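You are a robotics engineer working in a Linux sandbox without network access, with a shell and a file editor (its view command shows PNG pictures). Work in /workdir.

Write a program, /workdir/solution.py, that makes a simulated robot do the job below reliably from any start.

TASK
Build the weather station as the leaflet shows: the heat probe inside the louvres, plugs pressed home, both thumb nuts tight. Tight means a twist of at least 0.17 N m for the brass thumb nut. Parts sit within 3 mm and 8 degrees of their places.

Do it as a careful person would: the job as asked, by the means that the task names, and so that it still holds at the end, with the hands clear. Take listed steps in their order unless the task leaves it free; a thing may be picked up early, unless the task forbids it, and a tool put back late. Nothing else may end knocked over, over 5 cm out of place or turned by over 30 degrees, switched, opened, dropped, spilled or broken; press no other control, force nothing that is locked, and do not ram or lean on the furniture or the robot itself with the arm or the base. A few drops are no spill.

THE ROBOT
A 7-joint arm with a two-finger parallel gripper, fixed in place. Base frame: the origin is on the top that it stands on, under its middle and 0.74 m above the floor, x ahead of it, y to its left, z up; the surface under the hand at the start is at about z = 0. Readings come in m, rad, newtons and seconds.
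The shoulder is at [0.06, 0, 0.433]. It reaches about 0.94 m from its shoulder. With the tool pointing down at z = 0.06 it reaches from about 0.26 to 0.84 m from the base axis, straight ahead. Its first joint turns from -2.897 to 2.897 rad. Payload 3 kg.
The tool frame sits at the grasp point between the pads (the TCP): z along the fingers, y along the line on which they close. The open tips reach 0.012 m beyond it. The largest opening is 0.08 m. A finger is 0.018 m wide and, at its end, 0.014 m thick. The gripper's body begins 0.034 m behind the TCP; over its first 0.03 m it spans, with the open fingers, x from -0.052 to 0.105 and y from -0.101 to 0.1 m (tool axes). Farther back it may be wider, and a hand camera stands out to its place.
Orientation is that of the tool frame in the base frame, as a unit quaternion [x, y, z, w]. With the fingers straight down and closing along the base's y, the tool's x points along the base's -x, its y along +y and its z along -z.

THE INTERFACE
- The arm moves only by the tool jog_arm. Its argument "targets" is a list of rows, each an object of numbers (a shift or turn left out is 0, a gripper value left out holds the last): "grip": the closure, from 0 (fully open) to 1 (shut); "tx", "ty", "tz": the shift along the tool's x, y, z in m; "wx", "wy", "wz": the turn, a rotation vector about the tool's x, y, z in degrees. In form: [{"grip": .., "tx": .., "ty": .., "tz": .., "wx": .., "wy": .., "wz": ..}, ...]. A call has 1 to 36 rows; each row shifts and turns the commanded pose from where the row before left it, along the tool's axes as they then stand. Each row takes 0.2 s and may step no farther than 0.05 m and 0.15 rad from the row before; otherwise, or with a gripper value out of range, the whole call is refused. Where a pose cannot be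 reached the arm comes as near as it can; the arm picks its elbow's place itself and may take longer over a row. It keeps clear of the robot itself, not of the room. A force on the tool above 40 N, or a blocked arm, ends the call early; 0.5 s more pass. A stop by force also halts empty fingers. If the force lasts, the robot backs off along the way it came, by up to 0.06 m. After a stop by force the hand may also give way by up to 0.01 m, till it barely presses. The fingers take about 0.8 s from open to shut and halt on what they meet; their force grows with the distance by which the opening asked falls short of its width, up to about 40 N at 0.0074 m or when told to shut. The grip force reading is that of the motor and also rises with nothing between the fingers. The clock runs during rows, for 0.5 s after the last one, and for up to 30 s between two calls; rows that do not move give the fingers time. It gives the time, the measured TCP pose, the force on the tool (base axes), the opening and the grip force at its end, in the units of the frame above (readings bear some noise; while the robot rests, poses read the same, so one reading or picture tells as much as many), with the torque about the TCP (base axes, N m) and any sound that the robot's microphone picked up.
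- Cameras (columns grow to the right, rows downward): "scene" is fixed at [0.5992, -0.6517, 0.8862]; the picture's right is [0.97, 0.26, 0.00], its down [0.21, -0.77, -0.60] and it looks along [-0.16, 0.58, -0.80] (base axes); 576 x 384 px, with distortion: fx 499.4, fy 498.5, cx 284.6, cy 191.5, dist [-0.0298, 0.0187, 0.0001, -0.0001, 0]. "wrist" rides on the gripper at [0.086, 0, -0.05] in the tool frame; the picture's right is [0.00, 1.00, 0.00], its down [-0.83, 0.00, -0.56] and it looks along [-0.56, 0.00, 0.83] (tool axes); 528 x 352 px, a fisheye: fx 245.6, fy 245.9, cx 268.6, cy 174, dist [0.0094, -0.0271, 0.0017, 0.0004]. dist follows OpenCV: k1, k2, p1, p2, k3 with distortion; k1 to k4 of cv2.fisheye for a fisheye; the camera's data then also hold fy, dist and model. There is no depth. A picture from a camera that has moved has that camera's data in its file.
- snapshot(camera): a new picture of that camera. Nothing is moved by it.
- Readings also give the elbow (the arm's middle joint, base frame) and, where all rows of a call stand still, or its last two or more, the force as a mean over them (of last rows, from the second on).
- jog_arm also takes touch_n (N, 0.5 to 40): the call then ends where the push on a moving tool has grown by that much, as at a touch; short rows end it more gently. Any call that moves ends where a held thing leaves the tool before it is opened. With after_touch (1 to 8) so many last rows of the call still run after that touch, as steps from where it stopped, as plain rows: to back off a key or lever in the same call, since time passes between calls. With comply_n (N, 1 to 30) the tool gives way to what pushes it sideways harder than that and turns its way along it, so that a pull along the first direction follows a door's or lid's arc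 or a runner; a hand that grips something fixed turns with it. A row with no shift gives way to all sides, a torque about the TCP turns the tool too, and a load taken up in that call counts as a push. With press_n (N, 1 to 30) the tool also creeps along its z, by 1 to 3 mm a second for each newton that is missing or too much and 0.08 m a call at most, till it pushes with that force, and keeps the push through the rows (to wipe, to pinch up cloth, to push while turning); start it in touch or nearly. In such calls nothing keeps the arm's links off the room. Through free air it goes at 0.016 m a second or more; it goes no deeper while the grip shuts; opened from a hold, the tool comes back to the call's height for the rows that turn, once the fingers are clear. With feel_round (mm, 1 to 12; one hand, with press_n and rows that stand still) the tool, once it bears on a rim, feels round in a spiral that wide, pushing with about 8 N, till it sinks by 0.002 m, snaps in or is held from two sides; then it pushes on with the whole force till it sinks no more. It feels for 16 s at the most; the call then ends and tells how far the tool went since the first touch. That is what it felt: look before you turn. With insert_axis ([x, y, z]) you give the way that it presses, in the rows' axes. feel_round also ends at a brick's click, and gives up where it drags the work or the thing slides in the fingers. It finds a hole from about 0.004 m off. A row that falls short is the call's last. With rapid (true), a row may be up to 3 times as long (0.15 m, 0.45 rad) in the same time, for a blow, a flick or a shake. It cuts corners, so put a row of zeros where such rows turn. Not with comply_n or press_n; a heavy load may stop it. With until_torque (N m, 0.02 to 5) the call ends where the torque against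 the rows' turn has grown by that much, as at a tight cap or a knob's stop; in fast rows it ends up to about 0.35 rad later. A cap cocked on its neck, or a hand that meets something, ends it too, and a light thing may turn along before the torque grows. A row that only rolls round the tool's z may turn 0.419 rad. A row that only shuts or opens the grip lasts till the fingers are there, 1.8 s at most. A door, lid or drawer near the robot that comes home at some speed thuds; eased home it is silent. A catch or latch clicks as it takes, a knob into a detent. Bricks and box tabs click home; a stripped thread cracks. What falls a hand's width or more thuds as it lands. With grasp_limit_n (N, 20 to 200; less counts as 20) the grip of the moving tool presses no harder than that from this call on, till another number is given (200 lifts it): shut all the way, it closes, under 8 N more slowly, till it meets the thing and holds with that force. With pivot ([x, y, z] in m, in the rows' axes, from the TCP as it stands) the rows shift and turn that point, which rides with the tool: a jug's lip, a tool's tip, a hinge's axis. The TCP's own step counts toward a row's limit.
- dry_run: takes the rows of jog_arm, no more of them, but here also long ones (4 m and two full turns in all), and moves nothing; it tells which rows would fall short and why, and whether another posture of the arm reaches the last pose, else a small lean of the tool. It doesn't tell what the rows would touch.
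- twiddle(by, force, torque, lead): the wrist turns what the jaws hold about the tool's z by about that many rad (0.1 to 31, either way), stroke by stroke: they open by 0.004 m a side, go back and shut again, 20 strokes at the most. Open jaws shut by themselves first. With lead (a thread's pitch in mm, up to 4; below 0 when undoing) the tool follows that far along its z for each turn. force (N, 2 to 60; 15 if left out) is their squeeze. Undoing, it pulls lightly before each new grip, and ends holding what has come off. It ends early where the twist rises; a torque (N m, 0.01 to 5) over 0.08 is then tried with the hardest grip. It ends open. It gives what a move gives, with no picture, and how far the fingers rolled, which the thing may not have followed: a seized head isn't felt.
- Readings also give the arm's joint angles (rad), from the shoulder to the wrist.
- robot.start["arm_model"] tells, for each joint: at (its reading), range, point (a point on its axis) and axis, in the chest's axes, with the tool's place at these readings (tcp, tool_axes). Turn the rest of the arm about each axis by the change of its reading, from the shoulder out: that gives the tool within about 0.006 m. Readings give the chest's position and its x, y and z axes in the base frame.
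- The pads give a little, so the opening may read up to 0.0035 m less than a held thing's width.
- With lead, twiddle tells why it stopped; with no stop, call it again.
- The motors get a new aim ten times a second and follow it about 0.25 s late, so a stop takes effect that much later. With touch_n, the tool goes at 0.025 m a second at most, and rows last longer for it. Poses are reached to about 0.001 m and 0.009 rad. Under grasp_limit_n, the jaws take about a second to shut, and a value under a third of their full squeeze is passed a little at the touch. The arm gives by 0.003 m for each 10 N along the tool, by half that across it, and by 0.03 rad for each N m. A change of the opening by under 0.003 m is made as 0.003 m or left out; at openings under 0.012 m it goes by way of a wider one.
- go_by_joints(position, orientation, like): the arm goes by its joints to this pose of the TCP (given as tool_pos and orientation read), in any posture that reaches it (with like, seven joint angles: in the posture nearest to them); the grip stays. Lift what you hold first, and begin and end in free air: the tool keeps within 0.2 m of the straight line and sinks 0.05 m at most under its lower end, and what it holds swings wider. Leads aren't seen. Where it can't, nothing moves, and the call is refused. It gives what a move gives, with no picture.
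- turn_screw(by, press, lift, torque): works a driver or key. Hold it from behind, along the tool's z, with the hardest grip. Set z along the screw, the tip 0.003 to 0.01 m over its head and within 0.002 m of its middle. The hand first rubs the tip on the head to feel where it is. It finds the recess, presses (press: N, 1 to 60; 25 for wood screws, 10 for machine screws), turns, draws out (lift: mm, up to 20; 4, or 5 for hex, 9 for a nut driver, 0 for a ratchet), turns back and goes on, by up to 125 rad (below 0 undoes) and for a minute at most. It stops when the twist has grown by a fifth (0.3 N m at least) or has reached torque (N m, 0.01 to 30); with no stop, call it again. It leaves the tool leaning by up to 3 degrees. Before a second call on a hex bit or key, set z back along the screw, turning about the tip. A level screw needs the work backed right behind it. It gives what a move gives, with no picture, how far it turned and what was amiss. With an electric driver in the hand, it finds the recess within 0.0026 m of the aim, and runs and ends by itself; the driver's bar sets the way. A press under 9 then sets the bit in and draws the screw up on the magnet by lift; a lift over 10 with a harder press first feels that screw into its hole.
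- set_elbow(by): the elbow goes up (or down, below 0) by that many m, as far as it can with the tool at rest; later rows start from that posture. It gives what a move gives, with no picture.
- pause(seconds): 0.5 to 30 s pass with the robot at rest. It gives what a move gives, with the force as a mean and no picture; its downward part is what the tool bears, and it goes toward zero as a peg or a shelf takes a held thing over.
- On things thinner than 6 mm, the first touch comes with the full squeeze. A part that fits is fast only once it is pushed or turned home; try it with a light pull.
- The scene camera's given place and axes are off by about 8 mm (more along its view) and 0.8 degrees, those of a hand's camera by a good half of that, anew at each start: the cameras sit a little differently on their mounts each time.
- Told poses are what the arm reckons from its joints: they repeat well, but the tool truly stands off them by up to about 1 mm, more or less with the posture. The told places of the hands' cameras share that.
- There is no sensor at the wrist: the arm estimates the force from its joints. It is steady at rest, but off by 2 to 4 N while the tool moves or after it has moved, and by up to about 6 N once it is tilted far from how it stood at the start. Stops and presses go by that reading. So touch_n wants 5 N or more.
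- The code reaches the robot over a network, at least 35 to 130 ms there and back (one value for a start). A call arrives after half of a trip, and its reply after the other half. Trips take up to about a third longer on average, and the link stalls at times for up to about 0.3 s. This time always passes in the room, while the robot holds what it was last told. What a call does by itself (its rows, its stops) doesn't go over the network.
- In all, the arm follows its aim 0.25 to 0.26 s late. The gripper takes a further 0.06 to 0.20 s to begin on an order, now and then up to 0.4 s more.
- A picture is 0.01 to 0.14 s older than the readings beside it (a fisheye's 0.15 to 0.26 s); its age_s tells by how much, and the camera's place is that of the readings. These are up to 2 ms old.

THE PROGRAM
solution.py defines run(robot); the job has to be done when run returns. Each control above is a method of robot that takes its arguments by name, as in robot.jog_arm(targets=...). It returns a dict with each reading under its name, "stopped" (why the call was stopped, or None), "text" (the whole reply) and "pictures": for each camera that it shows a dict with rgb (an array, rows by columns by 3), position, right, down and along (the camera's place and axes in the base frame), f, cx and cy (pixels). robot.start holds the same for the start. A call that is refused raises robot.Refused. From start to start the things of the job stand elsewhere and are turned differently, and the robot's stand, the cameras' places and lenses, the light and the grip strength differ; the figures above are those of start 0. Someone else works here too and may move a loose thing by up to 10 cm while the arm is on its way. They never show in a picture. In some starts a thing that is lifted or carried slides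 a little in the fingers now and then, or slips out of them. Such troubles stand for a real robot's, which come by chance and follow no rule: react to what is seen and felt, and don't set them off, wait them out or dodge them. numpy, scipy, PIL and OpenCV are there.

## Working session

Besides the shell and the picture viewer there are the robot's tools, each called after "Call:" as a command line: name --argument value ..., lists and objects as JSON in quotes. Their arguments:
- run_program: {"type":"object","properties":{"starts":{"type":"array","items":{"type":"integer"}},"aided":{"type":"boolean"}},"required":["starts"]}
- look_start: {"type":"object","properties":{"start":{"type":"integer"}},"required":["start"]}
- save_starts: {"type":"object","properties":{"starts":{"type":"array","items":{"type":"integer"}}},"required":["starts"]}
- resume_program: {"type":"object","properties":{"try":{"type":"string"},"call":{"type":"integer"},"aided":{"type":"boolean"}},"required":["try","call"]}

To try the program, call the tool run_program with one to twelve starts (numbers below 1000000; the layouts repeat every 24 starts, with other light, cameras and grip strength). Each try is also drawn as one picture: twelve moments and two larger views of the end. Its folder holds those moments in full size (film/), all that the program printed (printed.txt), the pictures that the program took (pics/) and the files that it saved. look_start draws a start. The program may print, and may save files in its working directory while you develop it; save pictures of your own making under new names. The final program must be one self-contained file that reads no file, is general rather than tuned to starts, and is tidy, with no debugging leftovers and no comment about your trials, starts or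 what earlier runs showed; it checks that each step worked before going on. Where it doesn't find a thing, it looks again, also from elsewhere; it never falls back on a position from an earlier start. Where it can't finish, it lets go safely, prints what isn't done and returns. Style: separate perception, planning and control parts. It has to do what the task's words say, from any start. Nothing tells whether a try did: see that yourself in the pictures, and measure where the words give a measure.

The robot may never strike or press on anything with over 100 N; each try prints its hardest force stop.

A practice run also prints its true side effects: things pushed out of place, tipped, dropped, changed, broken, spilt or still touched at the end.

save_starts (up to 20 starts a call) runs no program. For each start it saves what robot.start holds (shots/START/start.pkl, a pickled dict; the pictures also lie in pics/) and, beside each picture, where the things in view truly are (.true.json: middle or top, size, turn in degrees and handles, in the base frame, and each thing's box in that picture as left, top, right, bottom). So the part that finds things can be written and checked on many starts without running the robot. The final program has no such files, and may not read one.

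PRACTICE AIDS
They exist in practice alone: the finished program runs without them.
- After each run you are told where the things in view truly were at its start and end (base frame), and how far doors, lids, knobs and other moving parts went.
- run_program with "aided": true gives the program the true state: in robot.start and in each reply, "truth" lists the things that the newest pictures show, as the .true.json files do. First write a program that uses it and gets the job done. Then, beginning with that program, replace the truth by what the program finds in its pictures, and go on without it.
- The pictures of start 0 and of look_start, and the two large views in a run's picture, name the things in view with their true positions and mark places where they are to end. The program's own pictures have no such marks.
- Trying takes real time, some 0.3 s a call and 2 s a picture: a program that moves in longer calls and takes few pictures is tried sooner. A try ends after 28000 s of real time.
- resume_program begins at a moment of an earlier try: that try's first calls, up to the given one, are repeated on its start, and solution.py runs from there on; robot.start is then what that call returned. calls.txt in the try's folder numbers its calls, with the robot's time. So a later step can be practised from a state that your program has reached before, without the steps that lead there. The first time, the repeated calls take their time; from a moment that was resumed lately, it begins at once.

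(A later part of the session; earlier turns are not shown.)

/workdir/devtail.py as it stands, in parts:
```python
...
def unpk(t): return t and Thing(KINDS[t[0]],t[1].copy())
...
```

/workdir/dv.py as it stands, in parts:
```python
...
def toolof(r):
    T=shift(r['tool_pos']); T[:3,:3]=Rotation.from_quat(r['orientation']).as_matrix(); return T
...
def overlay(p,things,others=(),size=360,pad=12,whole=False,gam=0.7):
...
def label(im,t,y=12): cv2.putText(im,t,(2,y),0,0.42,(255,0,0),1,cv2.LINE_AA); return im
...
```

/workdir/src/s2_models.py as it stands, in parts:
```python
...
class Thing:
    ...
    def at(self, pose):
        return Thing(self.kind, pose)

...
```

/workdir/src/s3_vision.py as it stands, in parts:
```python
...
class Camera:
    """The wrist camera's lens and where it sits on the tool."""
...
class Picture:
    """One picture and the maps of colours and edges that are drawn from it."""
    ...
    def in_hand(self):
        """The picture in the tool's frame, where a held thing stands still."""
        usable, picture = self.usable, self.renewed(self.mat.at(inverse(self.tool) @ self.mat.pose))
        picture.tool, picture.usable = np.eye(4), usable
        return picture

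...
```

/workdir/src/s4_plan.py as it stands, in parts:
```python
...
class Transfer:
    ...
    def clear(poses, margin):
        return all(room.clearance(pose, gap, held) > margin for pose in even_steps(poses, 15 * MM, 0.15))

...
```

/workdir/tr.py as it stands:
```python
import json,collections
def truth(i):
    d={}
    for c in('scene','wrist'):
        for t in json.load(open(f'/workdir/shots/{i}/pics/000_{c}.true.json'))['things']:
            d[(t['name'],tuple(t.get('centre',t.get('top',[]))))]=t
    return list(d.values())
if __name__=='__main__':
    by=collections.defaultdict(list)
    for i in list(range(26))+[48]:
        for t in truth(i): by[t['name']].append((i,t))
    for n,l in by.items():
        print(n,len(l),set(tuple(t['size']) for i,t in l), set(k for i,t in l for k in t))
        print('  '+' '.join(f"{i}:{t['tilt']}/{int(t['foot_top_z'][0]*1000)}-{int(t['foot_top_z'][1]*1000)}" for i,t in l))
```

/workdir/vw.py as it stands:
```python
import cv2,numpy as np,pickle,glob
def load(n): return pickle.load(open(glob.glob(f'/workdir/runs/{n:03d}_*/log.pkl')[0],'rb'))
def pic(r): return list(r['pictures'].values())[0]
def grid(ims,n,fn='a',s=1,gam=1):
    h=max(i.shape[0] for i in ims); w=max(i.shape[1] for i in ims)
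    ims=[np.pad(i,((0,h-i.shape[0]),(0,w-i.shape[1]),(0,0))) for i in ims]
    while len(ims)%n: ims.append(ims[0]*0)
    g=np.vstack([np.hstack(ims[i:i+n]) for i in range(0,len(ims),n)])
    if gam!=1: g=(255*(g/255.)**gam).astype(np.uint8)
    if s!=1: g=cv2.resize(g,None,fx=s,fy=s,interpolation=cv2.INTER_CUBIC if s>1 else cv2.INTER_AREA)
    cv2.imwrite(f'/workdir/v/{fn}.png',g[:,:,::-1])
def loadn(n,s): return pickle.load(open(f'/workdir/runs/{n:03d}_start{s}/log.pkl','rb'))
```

Call:
run_program --starts '[0,1,2,4,5,7]' --aided true

```text
start 0: the program ran to its end; ended at 194 s after 111 calls; force stops 3, the hardest at 44 N; side effects: ws foot is still touched; picture: runs/012_start0/film.png
truly, at the start (base frame, m): purple cell pack middle [0.447, -0.251, 0.015], turned -91.0 degrees; screen louvre middle [0.189, -0.062, 0.008], turned 20.0 degrees; screen louvre middle [0.281, 0.144, 0.014], turned -45.0 degrees; screen louvre middle [0.348, 0.211, 0.014], turned -45.0 degrees; screen louvre middle [0.31, 0.015, 0.014], turned 45.0 degrees; screen louvre middle [0.408, 0.112, 0.014], turned 45.0 degrees; screen roof middle [0.516, 0.064, 0.021], turned -45.0 degrees; cup wheel middle [0.761, -0.154, 0.022], turned 89.0 degrees; wind vane middle [0.671, -0.045, 0.022], turned -52.0 degrees; heat probe middle [0.509, -0.233, 0.039], turned -45.0 degrees; smoke sniffer middle [0.384, -0.12, 0.019], turned -145.0 degrees; logger board middle [0.576, -0.222, 0.016], turned 155.0 degrees; radio module middle [0.622, -0.191, 0.014], turned -77.0 degrees; brass thumb nut middle [0.259, -0.17, 0.007], turned -48.0 degrees; brass thumb nut middle [0.349, -0.086, 0.013], turned 126.0 degrees; cross arm middle [0.615, -0.035, 0.037], turned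 -45.0 degrees
truly, at the end (base frame, m): purple cell pack middle [0.445, -0.252, 0.015], turned -93.0 degrees; screen louvre middle [0.189, -0.062, 0.008], turned 20.0 degrees; screen louvre middle [0.348, 0.211, 0.013], turned -45.0 degrees; screen louvre middle [0.31, 0.015, 0.013], turned 45.0 degrees; screen louvre middle [0.408, 0.112, 0.013], turned 45.0 degrees; screen roof middle [0.516, 0.064, 0.02], turned -45.0 degrees; cup wheel middle [0.761, -0.154, 0.021], turned 89.0 degrees; wind vane middle [0.671, -0.045, 0.021], turned -52.0 degrees; heat probe middle [0.473, -0.354, 0.047], turned -119.0 degrees; smoke sniffer middle [0.476, -0.311, 0.029], turned 21.0 degrees; logger board middle [0.576, -0.222, 0.016], turned 155.0 degrees; radio module middle [0.622, -0.191, 0.014], turned -77.0 degrees; brass thumb nut middle [0.259, -0.17, 0.007], turned -48.0 degrees; brass thumb nut middle [0.349, -0.086, 0.013], turned 126.0 degrees; cross arm middle [0.615, -0.035, 0.036], turned -45.0 degrees; stub aerial middle [0.461, -0.196, 0.048], turned -38.0 degrees
ine 1671, in build
    self.put(seat, self.take(seat))
                   ~~~~~~~~~^^^^^^
  File "solution.py", line 1572, in take
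    goals = [seat.pose_on(bench.host_of(seat).pose) @ twin for twin in seat.kind.twins]
                          ~~~~~~~~~~~~~^^^^^^
  File "solution.py", line 1485, in host_of
    return next(thing for thing in self.things() if thing.kind is seat.host)
StopIteration

start 1: the program ran to its end; ended at 1416 s after 959 calls; force stops 1, the hardest at 45 N; side effects: none; picture: runs/012_start1/film.png
truly, at the start (base frame, m): purple cell pack middle [0.703, 0.146, 0.016], turned 60.0 degrees; screen louvre middle [0.197, 0.205, 0.014], turned 0.0 degrees; screen louvre middle [0.197, 0.3, 0.014], turned 0.0 degrees; screen louvre middle [0.151, 0.476, 0.009], turned -161.0 degrees; screen louvre middle [0.31, 0.136, 0.011], turned 72.0 degrees; screen louvre middle [0.309, 0.368, 0.014], turned 90.0 degrees; screen roof middle [0.42, 0.41, 0.021], turned 0.0 degrees; cup wheel middle [0.747, 0.388, 0.022], turned 146.0 degrees; wind vane middle [0.657, 0.374, 0.022], turned 90.0 degrees; heat probe middle [0.625, 0.195, 0.039], turned 0.0 degrees; smoke sniffer middle [0.582, 0.117, 0.013], turned 105.0 degrees; logger board middle [0.63, 0.275, 0.019], turned 0.0 degrees; radio module middle [0.622, 0.327, 0.014], turned 76.0 degrees; brass thumb nut middle [0.492, 0.142, 0.008], turned 46.0 degrees; brass thumb nut middle [0.444, 0.056, 0.007], turned 156.0 degrees; cross arm middle [0.56, 0.41, 0.037], turned 0.0 degrees
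truly, at the end (base frame, m): purple cell pack middle [0.552, 0.259, 0.023], turned -174.0 degrees; screen louvre middle [0.419, 0.167, 0.02], turned -9.0 degrees; screen louvre middle [0.374, 0.304, 0.041], turned -6.0 degrees; screen louvre middle [0.418, 0.207, 0.018], turned 172.0 degrees; screen louvre middle [0.399, 0.289, 0.05], turned 5.0 degrees; screen louvre middle [0.454, 0.268, 0.025], turned 36.0 degrees; screen roof middle [0.489, 0.225, 0.025], turned -44.0 degrees; cup wheel middle [0.517, 0.392, 0.033], turned -64.0 degrees; wind vane middle [0.616, 0.417, 0.064], turned 13.0 degrees; heat probe middle [0.455, 0.318, 0.048], turned 59.0 degrees; smoke sniffer middle [0.46, 0.275, 0.03], turned 162.0 degrees; logger board middle [0.644, 0.276, 0.019], turned 0.0 degrees; radio module middle [0.644, 0.329, 0.012], turned 70.0 degrees; brass thumb nut middle [0.526, 0.247, 0.013], turned -50.0 degrees; brass thumb nut middle [0.359, 0.23, 0.015], turned 114.0 degrees; cross arm middle [0.562, 0.413, 0.037], turned 0.0 degrees

start 2: the program ran to its end; ended at 504 s after 320 calls; force stops 5, the hardest at 58 N; side effects: ws louvre1 is still touched; picture: runs/012_start2/film.png
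truly, at the start (base frame, m): purple cell pack middle [0.6, 0.078, 0.011], turned -73.0 degrees; screen louvre middle [0.197, 0.205, 0.014], turned 0.0 degrees; screen louvre middle [0.197, 0.3, 0.014], turned 0.0 degrees; screen louvre middle [0.197, 0.395, 0.014], turned 0.0 degrees; screen louvre middle [0.309, 0.23, 0.014], turned 90.0 degrees; screen louvre middle [0.299, 0.392, 0.014], turned -99.0 degrees; screen roof middle [0.42, 0.41, 0.021], turned 0.0 degrees; cup wheel middle [0.732, 0.386, 0.022], turned 37.0 degrees; wind vane middle [0.622, 0.354, 0.022], turned 114.0 degrees; heat probe middle [0.625, 0.195, 0.039], turned 0.0 degrees; smoke sniffer middle [0.547, 0.087, 0.013], turned -6.0 degrees; logger board middle [0.63, 0.275, 0.019], turned 0.0 degrees; radio module middle [0.68, 0.239, 0.014], turned -148.0 degrees; brass thumb nut middle [0.391, 0.075, 0.007], turned 59.0 degrees; brass thumb nut middle [0.443, 0.195, 0.013], turned 30.0 degrees; cross arm middle [0.56, 0.41, 0.037], turned 0.0 degrees
truly, at the end (base frame, m): purple cell pack middle [0.53, 0.039, 0.011], turned -60.0 degrees; screen louvre middle [0.196, 0.204, 0.049], turned -1.0 degrees; screen louvre middle [0.435, 0.284, 0.043], turned 0.0 degrees; screen louvre middle [0.435, 0.284, 0.013], turned 0.0 degrees; screen louvre middle [0.436, 0.285, 0.058], turned 0.0 degrees; screen louvre middle [0.435, 0.284, 0.028], turned -180.0 degrees; screen roof middle [0.42, 0.41, 0.02], turned 0.0 degrees; cup wheel middle [0.732, 0.386, 0.021], turned 37.0 degrees; wind vane middle [0.622, 0.354, 0.021], turned 114.0 degrees; heat probe middle [0.603, 0.082, 0.046], turned 62.0 degrees; smoke sniffer middle [0.563, 0.066, 0.028], turned 67.0 degrees; logger board middle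 [0.583, 0.273, 0.018], turned 177.0 degrees; radio module middle [0.629, 0.273, 0.016], turned -1.0 degrees; brass thumb nut middle [0.391, 0.075, 0.007], turned 59.0 degrees; brass thumb nut middle [0.443, 0.195, 0.013], turned 30.0 degrees; cross arm middle [0.56, 0.409, 0.035], turned 0.0 degrees

start 4: the program ran to its end; ended at 718 s after 416 calls; force stops 8, the hardest at 46 N; side effects: none; picture: runs/012_start4/film.png
truly, at the start (base frame, m): purple cell pack middle [0.512, -0.351, 0.011], turned 134.0 degrees; screen louvre middle [0.214, 0.076, 0.014], turned -45.0 degrees; screen louvre middle [0.3, 0.158, 0.014], turned -156.0 degrees; screen louvre middle [0.404, 0.239, 0.011], turned 44.0 degrees; screen louvre middle [0.296, 0.001, 0.014], turned -130.0 degrees; screen louvre middle [0.408, 0.112, 0.014], turned 45.0 degrees; screen roof middle [0.516, 0.064, 0.021], turned -45.0 degrees; cup wheel middle [0.735, -0.184, 0.022], turned -148.0 degrees; wind vane middle [0.647, -0.139, 0.022], turned 91.0 degrees; heat probe middle [0.509, -0.233, 0.039], turned -45.0 degrees; smoke sniffer middle [0.417, -0.13, 0.019], turned 68.0 degrees; logger board middle [0.569, -0.18, 0.019], turned -45.0 degrees; radio module middle [0.597, -0.24, 0.013], turned -134.0 degrees; brass thumb nut middle [0.569, -0.296, 0.013], turned -137.0 degrees; brass thumb nut middle [0.284, -0.139, 0.007], turned 156.0 degrees; cross arm middle [0.615, -0.035, 0.037], turned -45.0 degrees
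truly, at the end (base frame, m): purple cell pack middle [0.506, -0.139, 0.017], turned 136.0 degrees; screen louvre middle [0.184, 0.105, 0.011], turned -53.0 degrees; screen louvre middle [0.46, -0.038, 0.042], turned 150.0 degrees; screen louvre middle [0.438, -0.036, 0.029], turned -42.0 degrees; screen louvre middle [0.301, 0.004, 0.014], turned -131.0 degrees; screen louvre middle [0.435, -0.035, 0.014], turned -45.0 degrees; screen roof middle [0.515, 0.06, 0.021], turned -43.0 degrees; cup wheel middle [0.547, 0.02, 0.085], turned -105.0 degrees; wind vane middle [0.673, -0.145, 0.013], turned 69.0 degrees; heat probe middle [0.676, -0.304, 0.055], turned -111.0 degrees; smoke sniffer middle [0.664, -0.261, 0.044], turned -74.0 degrees; logger board middle [0.567, -0.181, 0.019], turned -48.0 degrees; radio module middle [0.589, -0.241, 0.013], turned -130.0 degrees; brass thumb nut middle [0.571, -0.3, 0.014], turned -133.0 degrees; brass thumb nut middle [0.433, -0.041, 0.057], turned -140.0 degrees; cross arm middle [0.515, 0.06, 0.052], turned 137.0 degrees

start 5: the program ran to its end; ended at 206 s after 114 calls; force stops 3, the hardest at 40 N; side effects: none; picture: runs/012_start5/film.png
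truly, at the start (base frame, m): purple cell pack middle [0.714, 0.008, 0.011], turned 175.0 degrees; screen louvre middle [0.197, 0.205, 0.014], turned 0.0 degrees; screen louvre middle [0.197, 0.3, 0.014], turned 0.0 degrees; screen louvre middle [0.197, 0.395, 0.014], turned 0.0 degrees; screen louvre middle [0.309, 0.23, 0.014], turned 90.0 degrees; screen louvre middle [0.309, 0.368, 0.014], turned 90.0 degrees; screen roof middle [0.42, 0.41, 0.021], turned 0.0 degrees; cup wheel middle [0.757, 0.486, 0.018], turned 72.0 degrees; wind vane middle [0.642, 0.327, 0.022], turned -7.0 degrees; heat probe middle [0.625, 0.195, 0.039], turned 0.0 degrees; smoke sniffer middle [0.803, 0.215, 0.019], turned -141.0 degrees; logger board middle [0.63, 0.275, 0.019], turned 0.0 degrees; radio module middle [0.671, 0.412, 0.014], turned 137.0 degrees; brass thumb nut middle [0.386, 0.172, 0.013], turned -42.0 degrees; brass thumb nut middle [0.365, 0.041, 0.007], turned -163.0 degrees; cross arm middle [0.56, 0.41, 0.037], turned 0.0 degrees
truly, at the end (base frame, m): purple cell pack middle [0.753, -0.087, 0.011], turned -154.0 degrees; screen louvre middle [0.197, 0.205, 0.014], turned 0.0 degrees; screen louvre middle [0.197, 0.3, 0.014], turned 0.0 degrees; screen louvre middle [0.197, 0.395, 0.014], turned 0.0 degrees; screen louvre middle [0.309, 0.23, 0.014], turned 90.0 degrees; screen louvre middle [0.309, 0.368, 0.014], turned 90.0 degrees; screen roof middle [0.42, 0.41, 0.021], turned 0.0 degrees; cup wheel middle [0.758, 0.488, 0.016], turned 67.0 degrees; wind vane middle [0.643, 0.328, 0.022], turned -7.0 degrees; heat probe middle [0.644, 0.049, 0.043], turned 148.0 degrees; smoke sniffer middle [0.657, 0.008, 0.024], turned -34.0 degrees; logger board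 middle [0.63, 0.275, 0.019], turned 0.0 degrees; radio module middle [0.671, 0.412, 0.014], turned 137.0 degrees; brass thumb nut middle [0.386, 0.172, 0.013], turned -42.0 degrees; brass thumb nut middle [0.365, 0.041, 0.007], turned -163.0 degrees; cross arm middle [0.56, 0.41, 0.037], turned 0.0 degrees
ine 1671, in build
    self.put(seat, self.take(seat))
                   ~~~~~~~~~^^^^^^
  File "solution.py", line 1572, in take
    goals = [seat.pose_on(bench.host_of(seat).pose) @ twin for twin in seat.kind.twins]
                          ~~~~~~~~~~~~~^^^^^^
  File "solution.py", line 1485, in host_of
    return next(thing for thing in self.things() if thing.kind is seat.host)
StopIteration

start 7: the program ran to its end; ended at 1964 s after 1289 calls; force stops 4, the hardest at 56 N; side effects: ws cups is still touched; picture: runs/012_start7/film.png
truly, at the start (base frame, m): purple cell pack middle [0.37, -0.317, 0.011], turned 164.0 degrees; screen louvre middle [0.21, -0.075, 0.008], turned -54.0 degrees; screen louvre middle [0.281, 0.144, 0.014], turned -45.0 degrees; screen louvre middle [0.347, 0.308, 0.011], turned 124.0 degrees; screen louvre middle [0.31, 0.015, 0.014], turned 45.0 degrees; screen louvre middle [0.42, 0.14, 0.014], turned 35.0 degrees; screen roof middle [0.516, 0.064, 0.021], turned -45.0 degrees; cup wheel middle [0.753, -0.232, 0.022], turned -132.0 degrees; wind vane middle [0.7, -0.103, 0.022], turned 48.0 degrees; heat probe middle [0.509, -0.233, 0.039], turned -45.0 degrees; smoke sniffer middle [0.631, -0.355, 0.019], turned 43.0 degrees; logger board middle [0.569, -0.18, 0.019], turned -45.0 degrees; radio module middle [0.558, -0.035, 0.014], turned -4.0 degrees; brass thumb nut middle [0.29, -0.172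, 0.007], turned -167.0 degrees; brass thumb nut middle [0.383, -0.233, 0.007], turned 125.0 degrees; cross arm middle [0.615, -0.035, 0.037], turned -45.0 degrees
truly, at the end (base frame, m): purple cell pack middle [0.505, -0.138, 0.017], turned 137.0 degrees; screen louvre middle [0.441, -0.037, 0.058], turned -49.0 degrees; screen louvre middle [0.439, -0.035, 0.028], turned -45.0 degrees; screen louvre middle [0.346, 0.307, 0.011], turned 127.0 degrees; screen louvre middle [0.437, -0.038, 0.043], turned -44.0 degrees; screen louvre middle [0.435, -0.039, 0.013], turned -45.0 degrees; screen roof middle [0.435, -0.035, 0.08], turned -44.0 degrees; cup wheel middle [0.718, -0.312, 0.05], turned 89.0 degrees; wind vane middle [0.637, -0.405, 0.016], turned -141.0 degrees; heat probe middle [0.476, -0.265, 0.055], turned -18.0 degrees; smoke sniffer middle [0.436, -0.278, 0.033], turned 129.0 degrees; logger board middle [0.569, -0.18, 0.019], turned -45.0 degrees; radio module middle [0.558, -0.035, 0.014], turned -4.0 degrees; brass thumb nut middle [0.462, -0.06, 0.088], turned -144.0 degrees; brass thumb nut middle [0.412, -0.012, 0.088], turned 126.0 degrees; cross arm middle [0.615, -0.035, 0.037], turned -50.0 degrees
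```

```bash
cd /workdir
sed -n '/===== 1/,$p' runs/012_start0/log.txt | cut -c1-170 | head -48
```

```text
69 123s ===== 1 heat probe real 439 cpu 88
69 123s plan 274 cost 2.08 w 14 open 26 head 90 pitch 40 at [0. 0. 35.]
73 137s AB 1.00 [-0.5 0.2 -0.2 -0.2 0.7 0.] T d=[0.7 0.4 -0.7] yaw -0.9 tilt 0.5/0 foot 6.8/7
78 143s C 1.05 [0.2 0.1 0.1 0. -0.5 0.] T d=[1. 0.4 -0.6] yaw 0.9 tilt 0.1/0 foot 6.9/7
82 147s shut 13.10 [0.09 1.49 -1.01]
83 149s lifted 13.10 [-0.07 1.22 -0.33] None
84 149s held [0.6 0.66] [0.3 0.8 0.1 0.1 0.4 0.1]
88 155s host [0.62 0.02] [-0.1 0. 0.5 -0.1 0.1 0.1]
88 155s held [0.75 0.7] [0.1 0.3 -0. -0.6 0.4 -0.5]
90 158s host [0.61 0.01] [-0.1 0.1 0.6 -0.1 0.1 0.1]
90 158s held [0.78 0.73] [0.2 0. 0.1 0.1 0.5 0.]
93 162s  hover [0.03 -0.06 13.21] aimz 13.00 F [1. -0. -1.7] M [-4. 2. 0.] gap 13.10 []
94 163s  near [0.16 0.22 11.41] aimz 11.80 F [1.1 -0.1 -1.3] M [-8. -13. 3.] gap 13.10 []
95 164s  near [1.08 -0.56 10.41] aimz 10.80 F [1.3 0.7 -1.1] M [-13. 3. 4.] gap 13.10 []
96 165s  creep [0.36 0.41 9.11] aimz 9.10 F [1.6 0.8 0.2] M [-6. 13. -4.] gap 13.10 ['stopped in row 3: the force on the tool changed by as much as was asked']
97 170s  ~ ['heard: snap']
97 170s  feel [-0.69 -1.82 -0.84] aimz -0.80 F [1. 1.2 5.7] M [-19. 41. 5.] gap 13.10 ['the tool went since the first touch: [-0.0016, -0.001, -0.0098]', 'heard: snap', '
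98 171s  step [-0.67 -1.83 -0.84] aimz -2.30 F [0.5 0.9 5.3] M [-18. 40. 3.] gap 13.10 []
99 172s  step [-0.63 -1.6 -0.85] aimz -3.80 F [-0.2 -0.1 9.4] M [-14. 41. 2.] gap 13.10 []
100 174s  step [-0.67 -1.68 -0.84] aimz -5.30 F [-1.5 -1.7 16.1] M [-12. 42. 1.] gap 13.10 []
101 175s  step [-0.69 -1.65 -0.83] aimz -6.80 F [-2.2 -2.7 20.2] M [-11. 45. 3.] gap 13.10 []
102 176s  step [-0.63 -1.61 -0.83] aimz -8.30 F [-3.2 -4. 25.7] M [-13. 45. 5.] gap 13.10 []
103 177s  step [-0.56 -1.54 -0.93] aimz -9.80 F [-4. -4.9 30.7] M [-13. 48. 2.] gap 13.10 []
104 178s  ease [-0.63 -1.54 -0.93] aimz -3.70 F [-0.3 -0.3 9.3] M [-15. 43. 3.] gap 13.10 []
105 178s held [0.64 0.61] [0.5 0. 0.3 0. 1.2 -0.]
105 178s BIAS [-0.59 -3.08 -0.61]
106 180s released []
108 183s after [0.71 0.56] [0.2 0.1 -0.4 -0.2 0.8 -0.] T d=[0.7 0.6 -0.9] yaw -3.9 tilt 0.2/0 foot 16.6/17
108 183s ===== 2 logger board real 534 cpu 98
108 183s SETBACK no way to take it
108 183s ===== 2 logger board real 534 cpu 98
108 183s SETBACK no way to take it
108 183s ===== 2 logger board real 534 cpu 98
108 183s SETBACK no way to take it
108 183s ===== 3 cell pack real 534 cpu 98
108 183s plan 9 cost 3.76 w 44 open 56 head 180 pitch 20 at [0. 0. 20.]
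109 190s SETBACK the move was stopped: stopped in row 27: the force on the tool passed its limit at 40 N (the readings are from after the stop); the commanded pose is now
109 190s ===== 3 cell pack real 545 cpu 100
109 190s plan 9 cost 3.76 w 44 open 56 head 180 pitch 20 at [0. 0. 20.]
110 192s SETBACK the move was stopped: stopped in row 3: the force on the tool passed its limit at 44 N (the readings are from after the stop); the commanded pose is now 
110 192s ===== 3 cell pack real 552 cpu 100
110 192s plan 9 cost 3.76 w 44 open 56 head 180 pitch 20 at [0. 0. 20.]
111 194s SETBACK the move was stopped: stopped in row 3: the force on the tool passed its limit at 43 N (the readings are from after the stop); the commanded pose is now 
111 194s ===== 4 radio module real 557 cpu 101
111 194s Traceback (most recent call last):
 File "solution.py", line 1747, in run
 try: plain_run(REC)
 ~~~~~~~~~^^^^^
```

```bash
cd /workdir && cat >> dv.py <<'E'

OPT={}
exec(compile(open('/workdir/devtail.py').read(),'devtail.py','exec'))
class Run:
    def __init__(s,n,st):
        s.dir=glob.glob(f'/workdir/runs/{n:03d}_*start{st}')[0]; R=pickle.load(open(s.dir+'/rec.pkl','rb')); s.start,s.calls,s.marks=R['start'],R['calls'],R['marks']
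        s.cam=Camera(s.start['pictures']['wrist'],toolof(s.start)); s.states=[m for m in s.marks if m[0]=='state']; s.shows=[m for m in s.marks if m[0]=='show']; s.mat=None
        s.shots=[i+1 for i,c in enumerate(s.calls) if c[0]=='snapshot']
        if s.states: S=s.states[0][2]; s.cam.mount,s.cam.gains,s.cam.told_mount,s.mat=S['mount'],S['gains'],S['told'],unpk(S['mat'])
    def rgb(s,n): return cv2.imread(glob.glob(f'{s.dir}/pics/{n:03d}_*.png')[-1])[:,:,::-1].copy()
    def reading(s,n): return next((c[2] for c in s.calls[:n][::-1] if 'tool_pos' in c[2]),s.start)
    def pic(s,n): return Picture(s.cam,dict(s.calls[n-1][2]['pictures']['wrist'],rgb=s.rgb(n),n=n),s.reading(n)['finger_gap'],s.mat)
    def truth(s,n): return s.calls[n-1][2].get('truth',[])
    def state(s,n): return [m for m in s.states if m[1]<=n][-1][2]
    def shown(s,m):
        P=[]
        for n,tool,gap,load in m[4]:
            p=s.pic(n)
            if np.allclose(tool,np.eye(4)): p=p.in_hand()
            p.load=[unpk(l) for l in load]; P.append(p)
        return unpk(m[3]),P,[unpk(o) for o in m[5]],unpk(m[6])
    def sheet(s,a,b,cols=3,sc=0.7): grid([label(s.rgb(n),str(n)) for n in s.shots if a<=n<=b],cols,s=sc,gam=0.8)
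E
python -c "
from dv import *
R=Run(12,0); print(R.shots[-10:]); R.sheet(R.shots[-6],200)"
```

```text
[69, 71, 73, 78, 84, 86, 88, 90, 105, 108]Traceback (most recent call last):
  File "<string>", line 3, in <module>
    R=Run(12,0); print(R.shots[-10:]); R.sheet(R.shots[-6],200)
                                       ~~~~~~~^^^^^^^^^^^^^^^^^
  File "/workdir/dv.py", line 76, in sheet
    def sheet(s,a,b,cols=3,sc=0.7): grid([label(s.rgb(n),str(n)) for n in s.shots if a<=n<=b],cols,s=sc,gam=0.8)
                                                ~~~~~^^^
  File "/workdir/dv.py", line 64, in rgb
    def rgb(s,n): return cv2.imread(glob.glob(f'{s.dir}/pics/{n:03d}_*.png')[-1])[:,:,::-1].copy()
                                    ~~~~~~~~~~~~~~~~~~~~~~~~~~~~~~~~~~~~~~~~^^^^
IndexError: list index out of range
```

View /workdir/v/a.png

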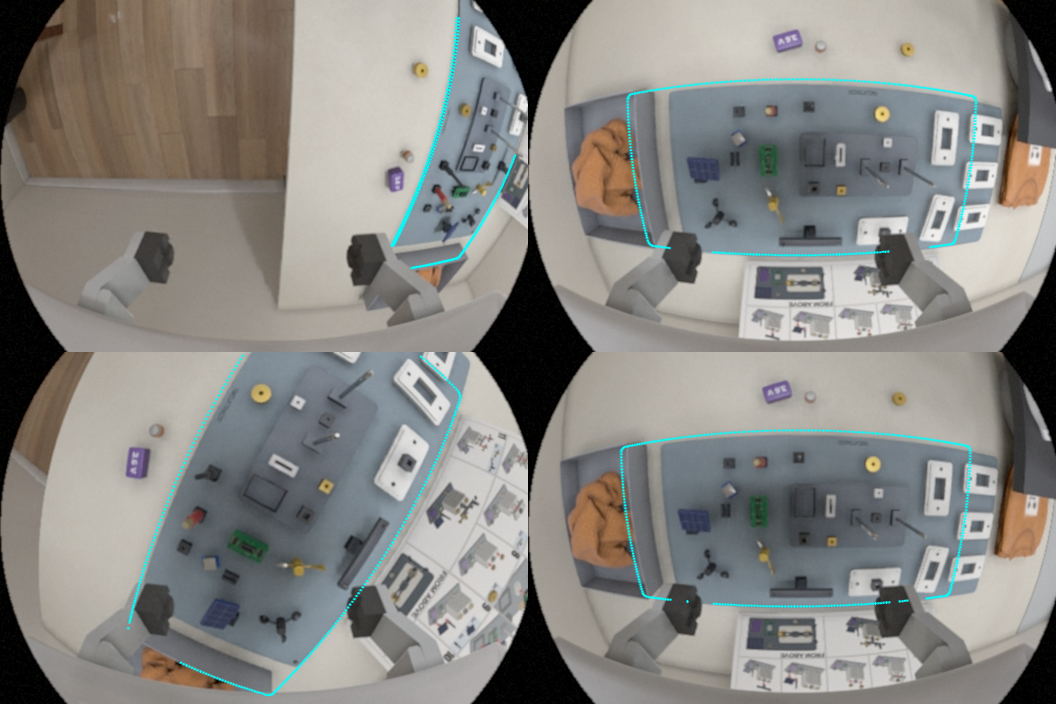

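```bash
cd /workdir && ls runs/012_start0/pics/*.png | xargs -n1 basename | tr '\n' ' '; python -c "
from dv import *
R=Run(12,0); print(R.shots)
for n in range(104,112):
    c=R.calls[n-1]; print(n,c[0],len(c[1].get('targets',[])),c[2].get('tool_pos'),c[2].get('finger_gap'),c[2].get('ft_force'),c[2].get('stopped'))
"; tail -12 runs/012_start0/calls.txt; ls runs/012_start7/pics/*.png | wc -l;  grep -c snapshot runs/012_start7/calls.txt; du -sh runs/012_start7
```

```text
000_scene.png 000_wrist.png 001_wrist.png 003_wrist.png 006_wrist.png 008_wrist.png 011_wrist.png 013_wrist.png 016_wrist.png 018_wrist.png 021_wrist.png 023_wrist.png 026_wrist.png 028_wrist.png 031_wrist.png 034_wrist.png 036_wrist.png 042_wrist.png 049_wrist.png 052_wrist.png 054_wrist.png 057_wrist.png 080_wrist.png 084_wrist.png 087_wrist.png 089_wrist.png 095_wrist.png 101_wrist.png 104_wrist.png 106_wrist.png 108_wrist.png 125_wrist.png 129_wrist.png [1, 3, 5, 7, 9, 11, 13, 15, 17, 19, 21, 23, 25, 27, 29, 34, 40, 42, 44, 46, 66, 69, 71, 73, 78, 84, 86, 88, 90, 105, 108]
104 jog_arm 3 [0.4389, -0.0328, 0.0534] 0.0131 [-0.5, 0.1, 9.2] None
105 snapshot 0 None None None None
106 jog_arm 1 [0.439, -0.0328, 0.0534] 0.0213 [1.5, 0.4, -1.5] None
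107 jog_arm 12 [0.4372, -0.0334, 0.0955] 0.0213 [1.9, 0.0, -2.7] None
108 snapshot 0 None None None None
109 jog_arm 28 [0.4728, -0.3522, 0.1092] 0.0376 [-3.0, 0.1, -0.8] stopped in row 27: the force on the tool passed its limit at 40 N (the readings are from after the stop); the commanded pose is now the measured one
110 jog_arm 5 [0.4718, -0.3601, 0.1071] 0.0376 [-4.2, -2.4, -5.2] stopped in row 3: the force on the tool passed its limit at 44 N (the readings are from after the stop); the commanded pose is now the measured one
111 jog_arm 5 [0.4717, -0.3617, 0.1068] 0.0376 [-4.8, 0.4, 0.7] stopped in row 3: the force on the tool passed its limit at 43 N (the readings are from after the stop); the commanded pose is now the measured one
100 173.5 s jog_arm
101 174.7 s jog_arm
102 175.8 s jog_arm
103 176.9 s jog_arm
104 178.1 s jog_arm
105 178.1 s snapshot
106 179.6 s jog_arm
107 182.6 s jog_arm
108 182.6 s snapshot
109 190.3 s jog_arm
110 192.1 s jog_arm
111 194.0 s jog_arm
156
154
47M	runs/012_start7
```

```bash
cd /workdir && sed -i "s|    def rgb(s,n): return .*|    def rgb(s,n): return cv2.imread(sorted([f for f in glob.glob(s.dir+'/pics/*.png') if '/000_' not in f],key=lambda f:int(f.split('/')[-1].split('_')[0]))[-len(s.shots):][s.shots.index(n)])[:,:,::-1].copy()|" dv.py && sed -n '/===== 2/,$p' runs/012_start1/log.txt | grep -v ' step \| near \| held \| lifted\| released' | sed 's/M \[[^]]*\] //; s/the force on the tool changed by as much as was asked//' | cut -c1-150 | head -60; grep -h ' find ' runs/012_*/log.txt | awk '$1<30' | awk '{for(i=4;i<=NF;i++) if($i ~ /^[0-9]\./){ if($i<0.66) print; break}}' | cut -c1-120
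```

```text
102 183s ===== 2 logger board real 525 cpu 97
102 183s plan 12 cost 1.39 w 28 open 40 head -90 pitch 20 at [0. 0. 19.]
103 186s SETBACK the move was stopped: stopped in row 8: the force on the tool passed its limit at 45 N (the readings are from after the stop); the co
103 186s ===== 2 logger board real 534 cpu 99
103 186s plan 12 cost 1.39 w 28 open 40 head -90 pitch 20 at [0. 0. 19.]
108 193s AB 0.26 [8.5 0.6 0.5 -1.8 -2.8 -1.2] T d=[-8. -1. -0.6] yaw -0.9 tilt 2.9/88 foot 6.2/5
114 203s find logger board 0.57 T d=[0.5 -1. -1.3] yaw -5.3 tilt 85.9/88 foot 3.8/5
114 203s find cross arm 0.93 T d=[0.6 7.6 -2.9] yaw -1.5 tilt 28.8/0 foot 4.8/5
114 203s SETBACK it is not where it was
114 203s ===== 2 logger board real 563 cpu 106
114 203s SETBACK no way to take it
114 203s ===== 3 cell pack real 564 cpu 107
114 203s plan 12 cost 1.53 w 28 open 40 head 90 pitch -10 at [0. 0. 20.]
118 217s AB 1.04 [-2.3 -1.8 0.3 -2.7 1.8 3.2] T d=[-0.7 -1.4 -0.7] yaw 0.3 tilt 10.6/11 foot 0.0/0
123 223s C 1.03 [-0. 0.1 0.3 -0.1 0.2 0.3] T d=[-0.8 -1.5 -0.4] yaw 0.6 tilt 10.4/11 foot 0.4/0
127 227s shut 27.60 [1.69 -0.33 0.44]
136 239s host [-0.07 -0.22] [-0.5 0.7 -1.4 -0.1 0.6 -0.]
138 242s host [-0.04 -0.25] [-0.7 0.8 -1.7 -0.4 0.8 -0.]
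141 246s  hover [-0.14 0.23 10.19] aimz 10.00 F [0.5 -0.8 1.9] gap 27.60 ['stops so far: 1, the hardest at 45 N']
144 249s  creep [-0.43 -0.67 8.28] aimz 8.30 F [-0.7 -1.1 0.] gap 27.60 ['stops so far: 1, the hardest at 45 N', 'stopped in row 2: ']
145 266s  feel [-4.9 0.95 1.28] aimz 8.30 F [0.3 -1.1 7.3] gap 27.60 ['the tool went since the first touch: [-0.0044, 0.0015, 0.0001]', 'stops so far:
155 278s  ease [-1.24 -1.26 -3.61] aimz 0.30 F [2.9 -6.3 14.6] gap 27.60 ['stops so far: 1, the hardest at 45 N']
156 278s BIAS [-2.34 -2.79 -6.04]
159 283s after [0.1 0.34] [0.2 1.4 -1.5 2.3 1.4 0.5] T d=[5.7 1.4 3.2] yaw -6.0 tilt 0.1/17 foot 15.2/6
159 283s ===== 4 radio module real 766 cpu 110
159 283s SETBACK no way to take it
159 283s ===== 4 radio module real 768 cpu 111
159 283s SETBACK no way to take it
159 283s ===== 4 radio module real 769 cpu 112
159 283s SETBACK no way to take it
159 283s ===== 5 screen louvre real 770 cpu 113
159 283s plan 315 cost 1.52 w 56 open 68 head 0 pitch -0 at [0. 0. 14.]
164 299s AB 0.99 [0.5 -0.4 -2.1 0.1 0.9 -0.1] T d=[0.1 -1.3 -1.3] yaw -0.1 tilt 0.3/0 foot 5.1/6
169 305s C 0.88 [0. -0.1 -0.1 -0.2 -0.2 0.] T d=[0.2 -1.3 -1.4] yaw -0.0 tilt 0.3/0 foot 4.9/6
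173 310s shut 55.20 [-0.45 -1.35 0.69]
179 318s host [0.04 -0.15] [0.2 0.1 2.2 0.1 -0.2 -0.]
181 321s host [0.04 -0.12] [1. 0.3 3.2 -0.1 -0.4 -0.1]
184 324s  hover [0.05 0.11 105.64] aimz 106.00 F [0.7 -1.1 -0.9] gap 55.20 ['stops so far: 1, the hardest at 45 N']
184 324s shortfall 47.30
187 327s  creep [-0.23 -0. 95.24] aimz 95.20 F [0.9 -0.6 0.6] gap 55.20 ['stops so far: 1, the hardest at 45 N', 'stopped in row 4: ']
190 331s after [0.15 -0.42] [-0.2 0.6 1.1 0. 1.7 0.6] T d=[-18.3 14.5 9.9] yaw -19.0 tilt 0.1/168 foot 27.3/10
190 331s ===== 6 screen louvre real 842 cpu 120
190 331s plan 221 cost 1.54 w 56 open 68 head 0 pitch -0 at [0. 0. 14.]
194 340s AB 1.12 [0. -0.2 -3.1 -0.2 -0.1 0.] T d=[0.1 -1.3 -0.4] yaw -0.1 tilt 0.0/0 foot 5.1/6
199 345s C 0.96 [-0. -0. 0.1 0.1 0. 0.] T d=[0.1 -1.3 -0.3] yaw -0.0 tilt 0.1/0 foot 5.2/6
203 350s shut 55.20 [0.52 -0.96 0.21]
209 357s host [0.08 -0.32] [-0.2 0.5 3.7 -0.4 0.1 0.3]
211 360s host [0.06 -0.31] [-0.1 0.4 4.5 -0.4 0.2 0.4]
214 364s  hover [-0.48 0.06 90.76] aimz 91.00 F [2.1 -1. 1.5] gap 55.20 ['stops so far: 1, the hardest at 45 N']
214 364s shortfall 31.50
217 367s  creep [0.07 0.15 78.56] aimz 78.60 F [1.7 -0.3 0.4] gap 55.20 ['stops so far: 1, the hardest at 45 N', 'stopped in row 4: ']
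220 370s after [0.05 0.36] [0.2 0.2 -1.1 0.3 2.4 0.8] T d=[-19.3 15.5 23.9] yaw -22.0 tilt 0.1/173 foot 42.3/13
220 370s ===== 7 screen louvre real 894 cpu 125
220 370s plan 133 cost 1.67 w 56 open 68 head 0 pitch -0 at [0. 0. 14.]
224 378s AB 0.63 [-0.6 -0.3 -0.7 -2.4 -0.2 1.9] T d=[-0.6 -1.2 0.2] yaw 0.4 tilt 3.9/4 foot -0.3/-1
229 384s C 0.57 [0.1 0.1 -0.4 0.3 -0. -0.] T d=[-0.5 -1. -0.1] yaw 0.4 tilt 3.7/4 foot -0.6/-1
233 389s shut 55.20 [1.09 -0.51 0.62]
239 397s host [0.05 -0.31] [0.1 0.1 -2.6 -0.2 -0. 0.3]
241 400s host [0.05 -0.35] [0.3 -0. -4. -0.2 0.1 0.6]
244 404s  hover [-1.05 -1.36 73.] aimz 76.00 F [1.1 -2.6 0.1] gap 54.80 ['stops so far: 1, the hardest at 45 N']
25 40s find logger board 0.48 T d=[92.6 -170.2 -2.3] yaw -20.0 tilt 144.1/33 foot 1.5/-1
25 40s find cross arm 0.48 T d=[70.2 -329.2 -13.3] yaw -79.8 tilt 38.3/0 foot -1.8/7
25 40s find cup wheel 0.19 T d=[-72.6 -284.5 15.9] yaw -25.2 tilt 43.2/0 foot 3.0/6
25 40s find radio module 0.63 T d=[0.8 0.7 -0.] yaw -0.4 tilt 0.8/0 foot 5.9/6
25 39s find screen louvre 0.61 T d=[-0.1 -0.7 -0.1] yaw -0.6 tilt 1.5/4 foot 1.0/-1
25 39s find cross arm 0.45 T d=[282.2 -171.2 -16.3] yaw -74.6 tilt 42.0/0 foot -3.9/7
25 40s find cross arm 0.50 T d=[277.4 -189.6 -15.2] yaw 86.1 tilt 39.3/0 foot -3.1/7
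25 40s find cup wheel 0.34 T d=[0.6 -1.9 -7.8] yaw -1.6 tilt 179.6/0 foot -1.9/6
25 41s find radio module 0.65 T d=[-1. 0.3 -1.4] yaw 1.9 tilt 40.5/38 foot 4.2/1
26 42s find logger board 0.41 T d=[220.5 -93.3 -8.6] yaw -0.4 tilt 143.1/0 foot -1.9/7
26 42s find solar panel 0.55 
26 42s find cross arm 0.39 T d=[281. -175.8 -17.] yaw -82.1 tilt 41.9/0 foot -4.2/7
26 42s find cup wheel 0.17 T d=[104.9 -285.1 -6.7] yaw 49.5 tilt 0.4/16 foot -4.7/-8
26 42s find smoke sniffer 0.57 T d=[0.8 0. -0.9] yaw -7.0 tilt 0.2/0 foot 4.6/6
26 42s find radio module 0.52 T d=[0.8 1. -1.1] yaw 3.0 tilt 4.1/0 foot 4.5/6
26 43s find screen louvre 0.37 T d=[95.8 -77.3 7.4] yaw -78.8 tilt 11.8/0 foot 4.9/6
26 43s find cross arm 0.53 T d=[73.1 -325.9 -14.5] yaw 81.8 tilt 36.8/0 foot -3.3/7
26 43s find smoke sniffer 0.57 T d=[-0.5 -0.5 -0.7] yaw 6.7 tilt 0.4/0 foot 4.8/6
```

```bash
cd /workdir && grep -h 'calib\|BIAS' runs/012_*/log.txt | head -30;  for s in 2 4 5 7; do echo S$s; sed -n '/===== 0/,/===== 2/p' runs/012_start$s/log.txt | grep 'hover\|near\|creep\|feel \|ease \|BIAS' | sed 's/M \[[^]]*\] //; s/the force on the tool changed by as much as was asked//; s/gap.*//' | cut -c1-100; done
```

```text
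25 40s calib 8 11 [4.3 0.4 9.4 -0.2 -0. -0.2] [-5.1 5.5 -0.2 -0. -0.2 0.2]
66 118s BIAS [-0.09 -0.35 -2.89]
105 178s BIAS [-0.59 -3.08 -0.61]
25 39s calib 8 11 [-1.6 4.5 -8.4 -0.1 -0.3 -0.3] [4.1 2.9 -0.7 0.1 0.1 0.2]
62 118s BIAS [1.61 1.12 0.03]
99 178s BIAS [2.45 -1.32 0.95]
156 278s BIAS [-2.34 -2.79 -6.04]
869 1292s BIAS [-0.58 -0.86 -3.25]
913 1352s BIAS [4.87 -1.29 5.06]
956 1412s BIAS [-0.85 -2.78 -13.11]
25 40s calib 8 11 [3.8 6.2 -2.4 -0.1 0.4 -0.2] [-7.7 6.3 -1. 0. -0. 0.3]
64 128s BIAS [1.01 2.67 -3.91]
103 190s BIAS [2.04 -1.06 0.49]
181 305s BIAS [-0.91 -1.64 -17.03]
25 41s calib 8 11 [-2. -0.3 -8.6 0. 0.5 -0.] [-1. -2.7 -0.4 -0.1 0.1 0.3]
55 109s BIAS [0.77 0.74 -0.52]
89 163s BIAS [1.39 -2.24 -0.46]
125 219s BIAS [1.81 -0.36 -10.18]
336 584s BIAS [-0.55 -0.1 -13.78]
369 632s BIAS [-1.52 0.45 -0.84]
413 712s BIAS [0.62 -0.06 1.1]
26 42s calib 8 11 [-7.1 -4.8 3.6 0. 0.4 -0.] [2.9 -2.6 -0.2 -0.1 0.1 0.3]
64 131s BIAS [-1.05 -1.07 -0.79]
102 187s BIAS [-0.46 -0.94 -0.14]
26 43s calib 8 11 [1.8 -2.6 1.5 -0.4 -0.1 -0.] [-1.6 1.6 -1. 0. -0.1 -0.]
69 133s BIAS [-1.47 1.62 -4.7]
107 190s BIAS [1. -1.48 0.3]
155 261s BIAS [-1.85 1.3 -9.91]
1266 1924s BIAS [0.97 0.48 -5.9]
S2
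50 109s  hover [0.16 0.53 12.58] aimz 13.00 F [0.3 -0.7 -0.8] 
51 110s  near [-0.51 -0.24 12.78] aimz 11.80 F [-0.3 0.3 0.6] 
52 111s  near [0.09 0.46 11.58] aimz 10.80 F [-1.7 -0.4 1.] 
53 112s  creep [0.49 0.56 7.98] aimz 8.00 F [-1.3 -0.9 -0.5] 
54 117s  feel [1.64 1.88 -0.91] aimz -0.90 F [-0.6 -0.4 8.1] 
63 128s  ease [1.82 2.67 -3.81] aimz -7.50 F [-2.8 -1.2 14.7] 
64 128s BIAS [1.01 2.67 -3.91]
91 174s  hover [0.13 0.09 12.96] aimz 13.00 F [-1.4 -1.1 0.6] 
92 175s  near [-0.07 -0.01 11.96] aimz 11.80 F [-2.1 -2.4 1.2] 
93 176s  near [-0.17 -0.01 10.76] aimz 10.80 F [-1.6 -1. 0.1] 
94 177s  creep [0.23 0.39 10.16] aimz 10.20 F [-1.6 -0.6 0.9] 
95 182s  feel [1.58 0.3 0.96] aimz 1.00 F [-1.6 -0.5 8.] 
102 190s  ease [1.79 0.59 0.39] aimz -1.70 F [-2.9 -3.8 12.6] 
103 190s BIAS [2.04 -1.06 0.49]
S4
49 102s  hover [0. 0.27 12.84] aimz 13.00 F [-1.4 0.6 0.5] 
50 103s  near [0.07 0.05 11.74] aimz 11.80 F [-1.3 0.3 1.1] 
51 104s  near [-0.21 0.2 10.54] aimz 10.80 F [-1.3 0.4 1.2] 
52 106s  creep [0.59 -0.01 0.94] aimz 0.90 F [-1.6 0.7 2.1] 
54 109s  ease [1.01 0.09 -1.26] aimz 5.70 F [-4.6 -2. 14.7] 
55 109s BIAS [0.77 0.74 -0.52]
82 151s  hover [0.59 0.21 13.2] aimz 13.00 F [-1.1 -0.2 0.7] 
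83 152s  near [-0.61 -0.29 11.2] aimz 11.80 F [-0.9 0.6 1.] 
84 153s  near [0.03 0.49 10.5] aimz 10.80 F [-1. 0.1 1.1] 
85 155s  creep [-0.46 1.13 8.9] aimz 8.90 F [-0.4 0.5 3.6] 
86 159s  feel [1.03 -1.16 -0.76] aimz -0.80 F [-1.3 0.7 7.4] 
88 163s  ease [0.97 -0.9 -0.76] aimz 4.30 F [-1.6 -0.7 8.4] 
89 163s BIAS [1.39 -2.24 -0.46]
S5
51 110s  hover [-0.4 0.04 13.13] aimz 13.00 F [-2.9 0.3 -0.3] 
52 111s  near [-0.39 0.14 11.53] aimz 11.80 F [-3.2 0.3 -0.4] 
53 112s  near [0.51 0.15 10.33] aimz 10.80 F [-3.4 -0.4 -0.1] 
54 113s  creep [0.31 -0.55 8.13] aimz 8.10 F [-3.3 0.7 -1.3] 
55 121s  feel [-0.79 -1.12 -0.07] aimz -0.10 F [-4.9 1.1 6.] 
63 131s  ease [-0.72 -0.96 -0.87] aimz -4.80 F [-4.8 0.6 11.6] 
64 131s BIAS [-1.05 -1.07 -0.79]
91 175s  hover [0.64 -0.3 13.01] aimz 13.00 F [-1.3 -1.6 1.3] 
92 176s  near [-0.26 0.9 11.91] aimz 11.80 F [-1. -1.8 2.] 
93 177s  near [-0.46 -0.4 10.9] aimz 10.80 F [-1. -2.3 1.2] 
94 179s  creep [-0.2 -0.04 0.81] aimz -1.00 F [-1.4 -1.6 5.5] 
101 187s  ease [-0.02 0.41 -0.19] aimz -3.30 F [-4.3 -4.4 13.8] 
102 187s BIAS [-0.46 -0.94 -0.14]
S7
51 110s  hover [1.05 0.04 12.65] aimz 13.00 F [-0.7 1. 1.4] 
52 110s  near [-0.44 -0.18 11.66] aimz 11.80 F [-0.1 -1.1 0.3] 
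53 112s  near [0.13 -0.32 11.16] aimz 10.80 F [-1.4 0.6 0.1] 
54 113s  creep [-0.23 -0.25 8.36] aimz 8.40 F [-0.3 0.8 0.6] 
55 117s  feel [-1.34 1.95 -1.35] aimz -1.40 F [-1.3 0.7 7.7] 
68 133s  ease [-1.04 1.52 -4.66] aimz -7.00 F [-4.2 -0.3 10.1] 
69 133s BIAS [-1.47 1.62 -4.7]
96 178s  hover [-0.31 -0.12 12.59] aimz 13.00 F [0.1 0.1 0.2] 
97 179s  near [-0.29 -0.11 12.69] aimz 11.80 F [0.2 0.2 0.2] 
98 180s  near [0.28 0.31 11.29] aimz 10.80 F [-0.2 0.8 0.7] 
99 182s  creep [0.61 -0.04 1.89] aimz 1.90 F [0.6 -0.4 1.8] 
106 190s  ease [0.79 0.16 0.69] aimz -1.50 F [1.3 -0.3 10.5] 
107 190s BIAS [1. -1.48 0.3]
```

```bash
cd /workdir && cat > t2.py <<'E'
from dv import *
ims=[]
for s,ns in ((2,(64,103)),(7,(69,)),(4,(89,))):
    R=Run(12,s)
    for n in ns:
        m=[m for m in R.shows if m[1]<=n and m[2]=='host'][-1]; goal,P,o,host=R.shown(m)
        h0=unpk([m for m in R.shows if m[1]<n and m[2]=='held'][-1][3]); h1=unpk([m for m in R.shows if m[1]==n and m[2]=='held'][-1][3]); p=R.pic(n)
        a=R.shown([m for m in R.shows if m[1]>n and m[2]=='after'][0])
        ims+=[overlay(P[-1],[h0.at(P[-1].tool@h0.pose),host],size=300,pad=25) if not P[-1].load.clear() else 0,overlay(p,[h1.at(p.tool@h1.pose),host],size=300,pad=25),overlay(a[1][0],[goal,host],size=300,pad=18)]
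grid([ims[i*3+j] for j in range(3) for i in range(4)],4)
E
python t2.py
```

```text
(no output)
```

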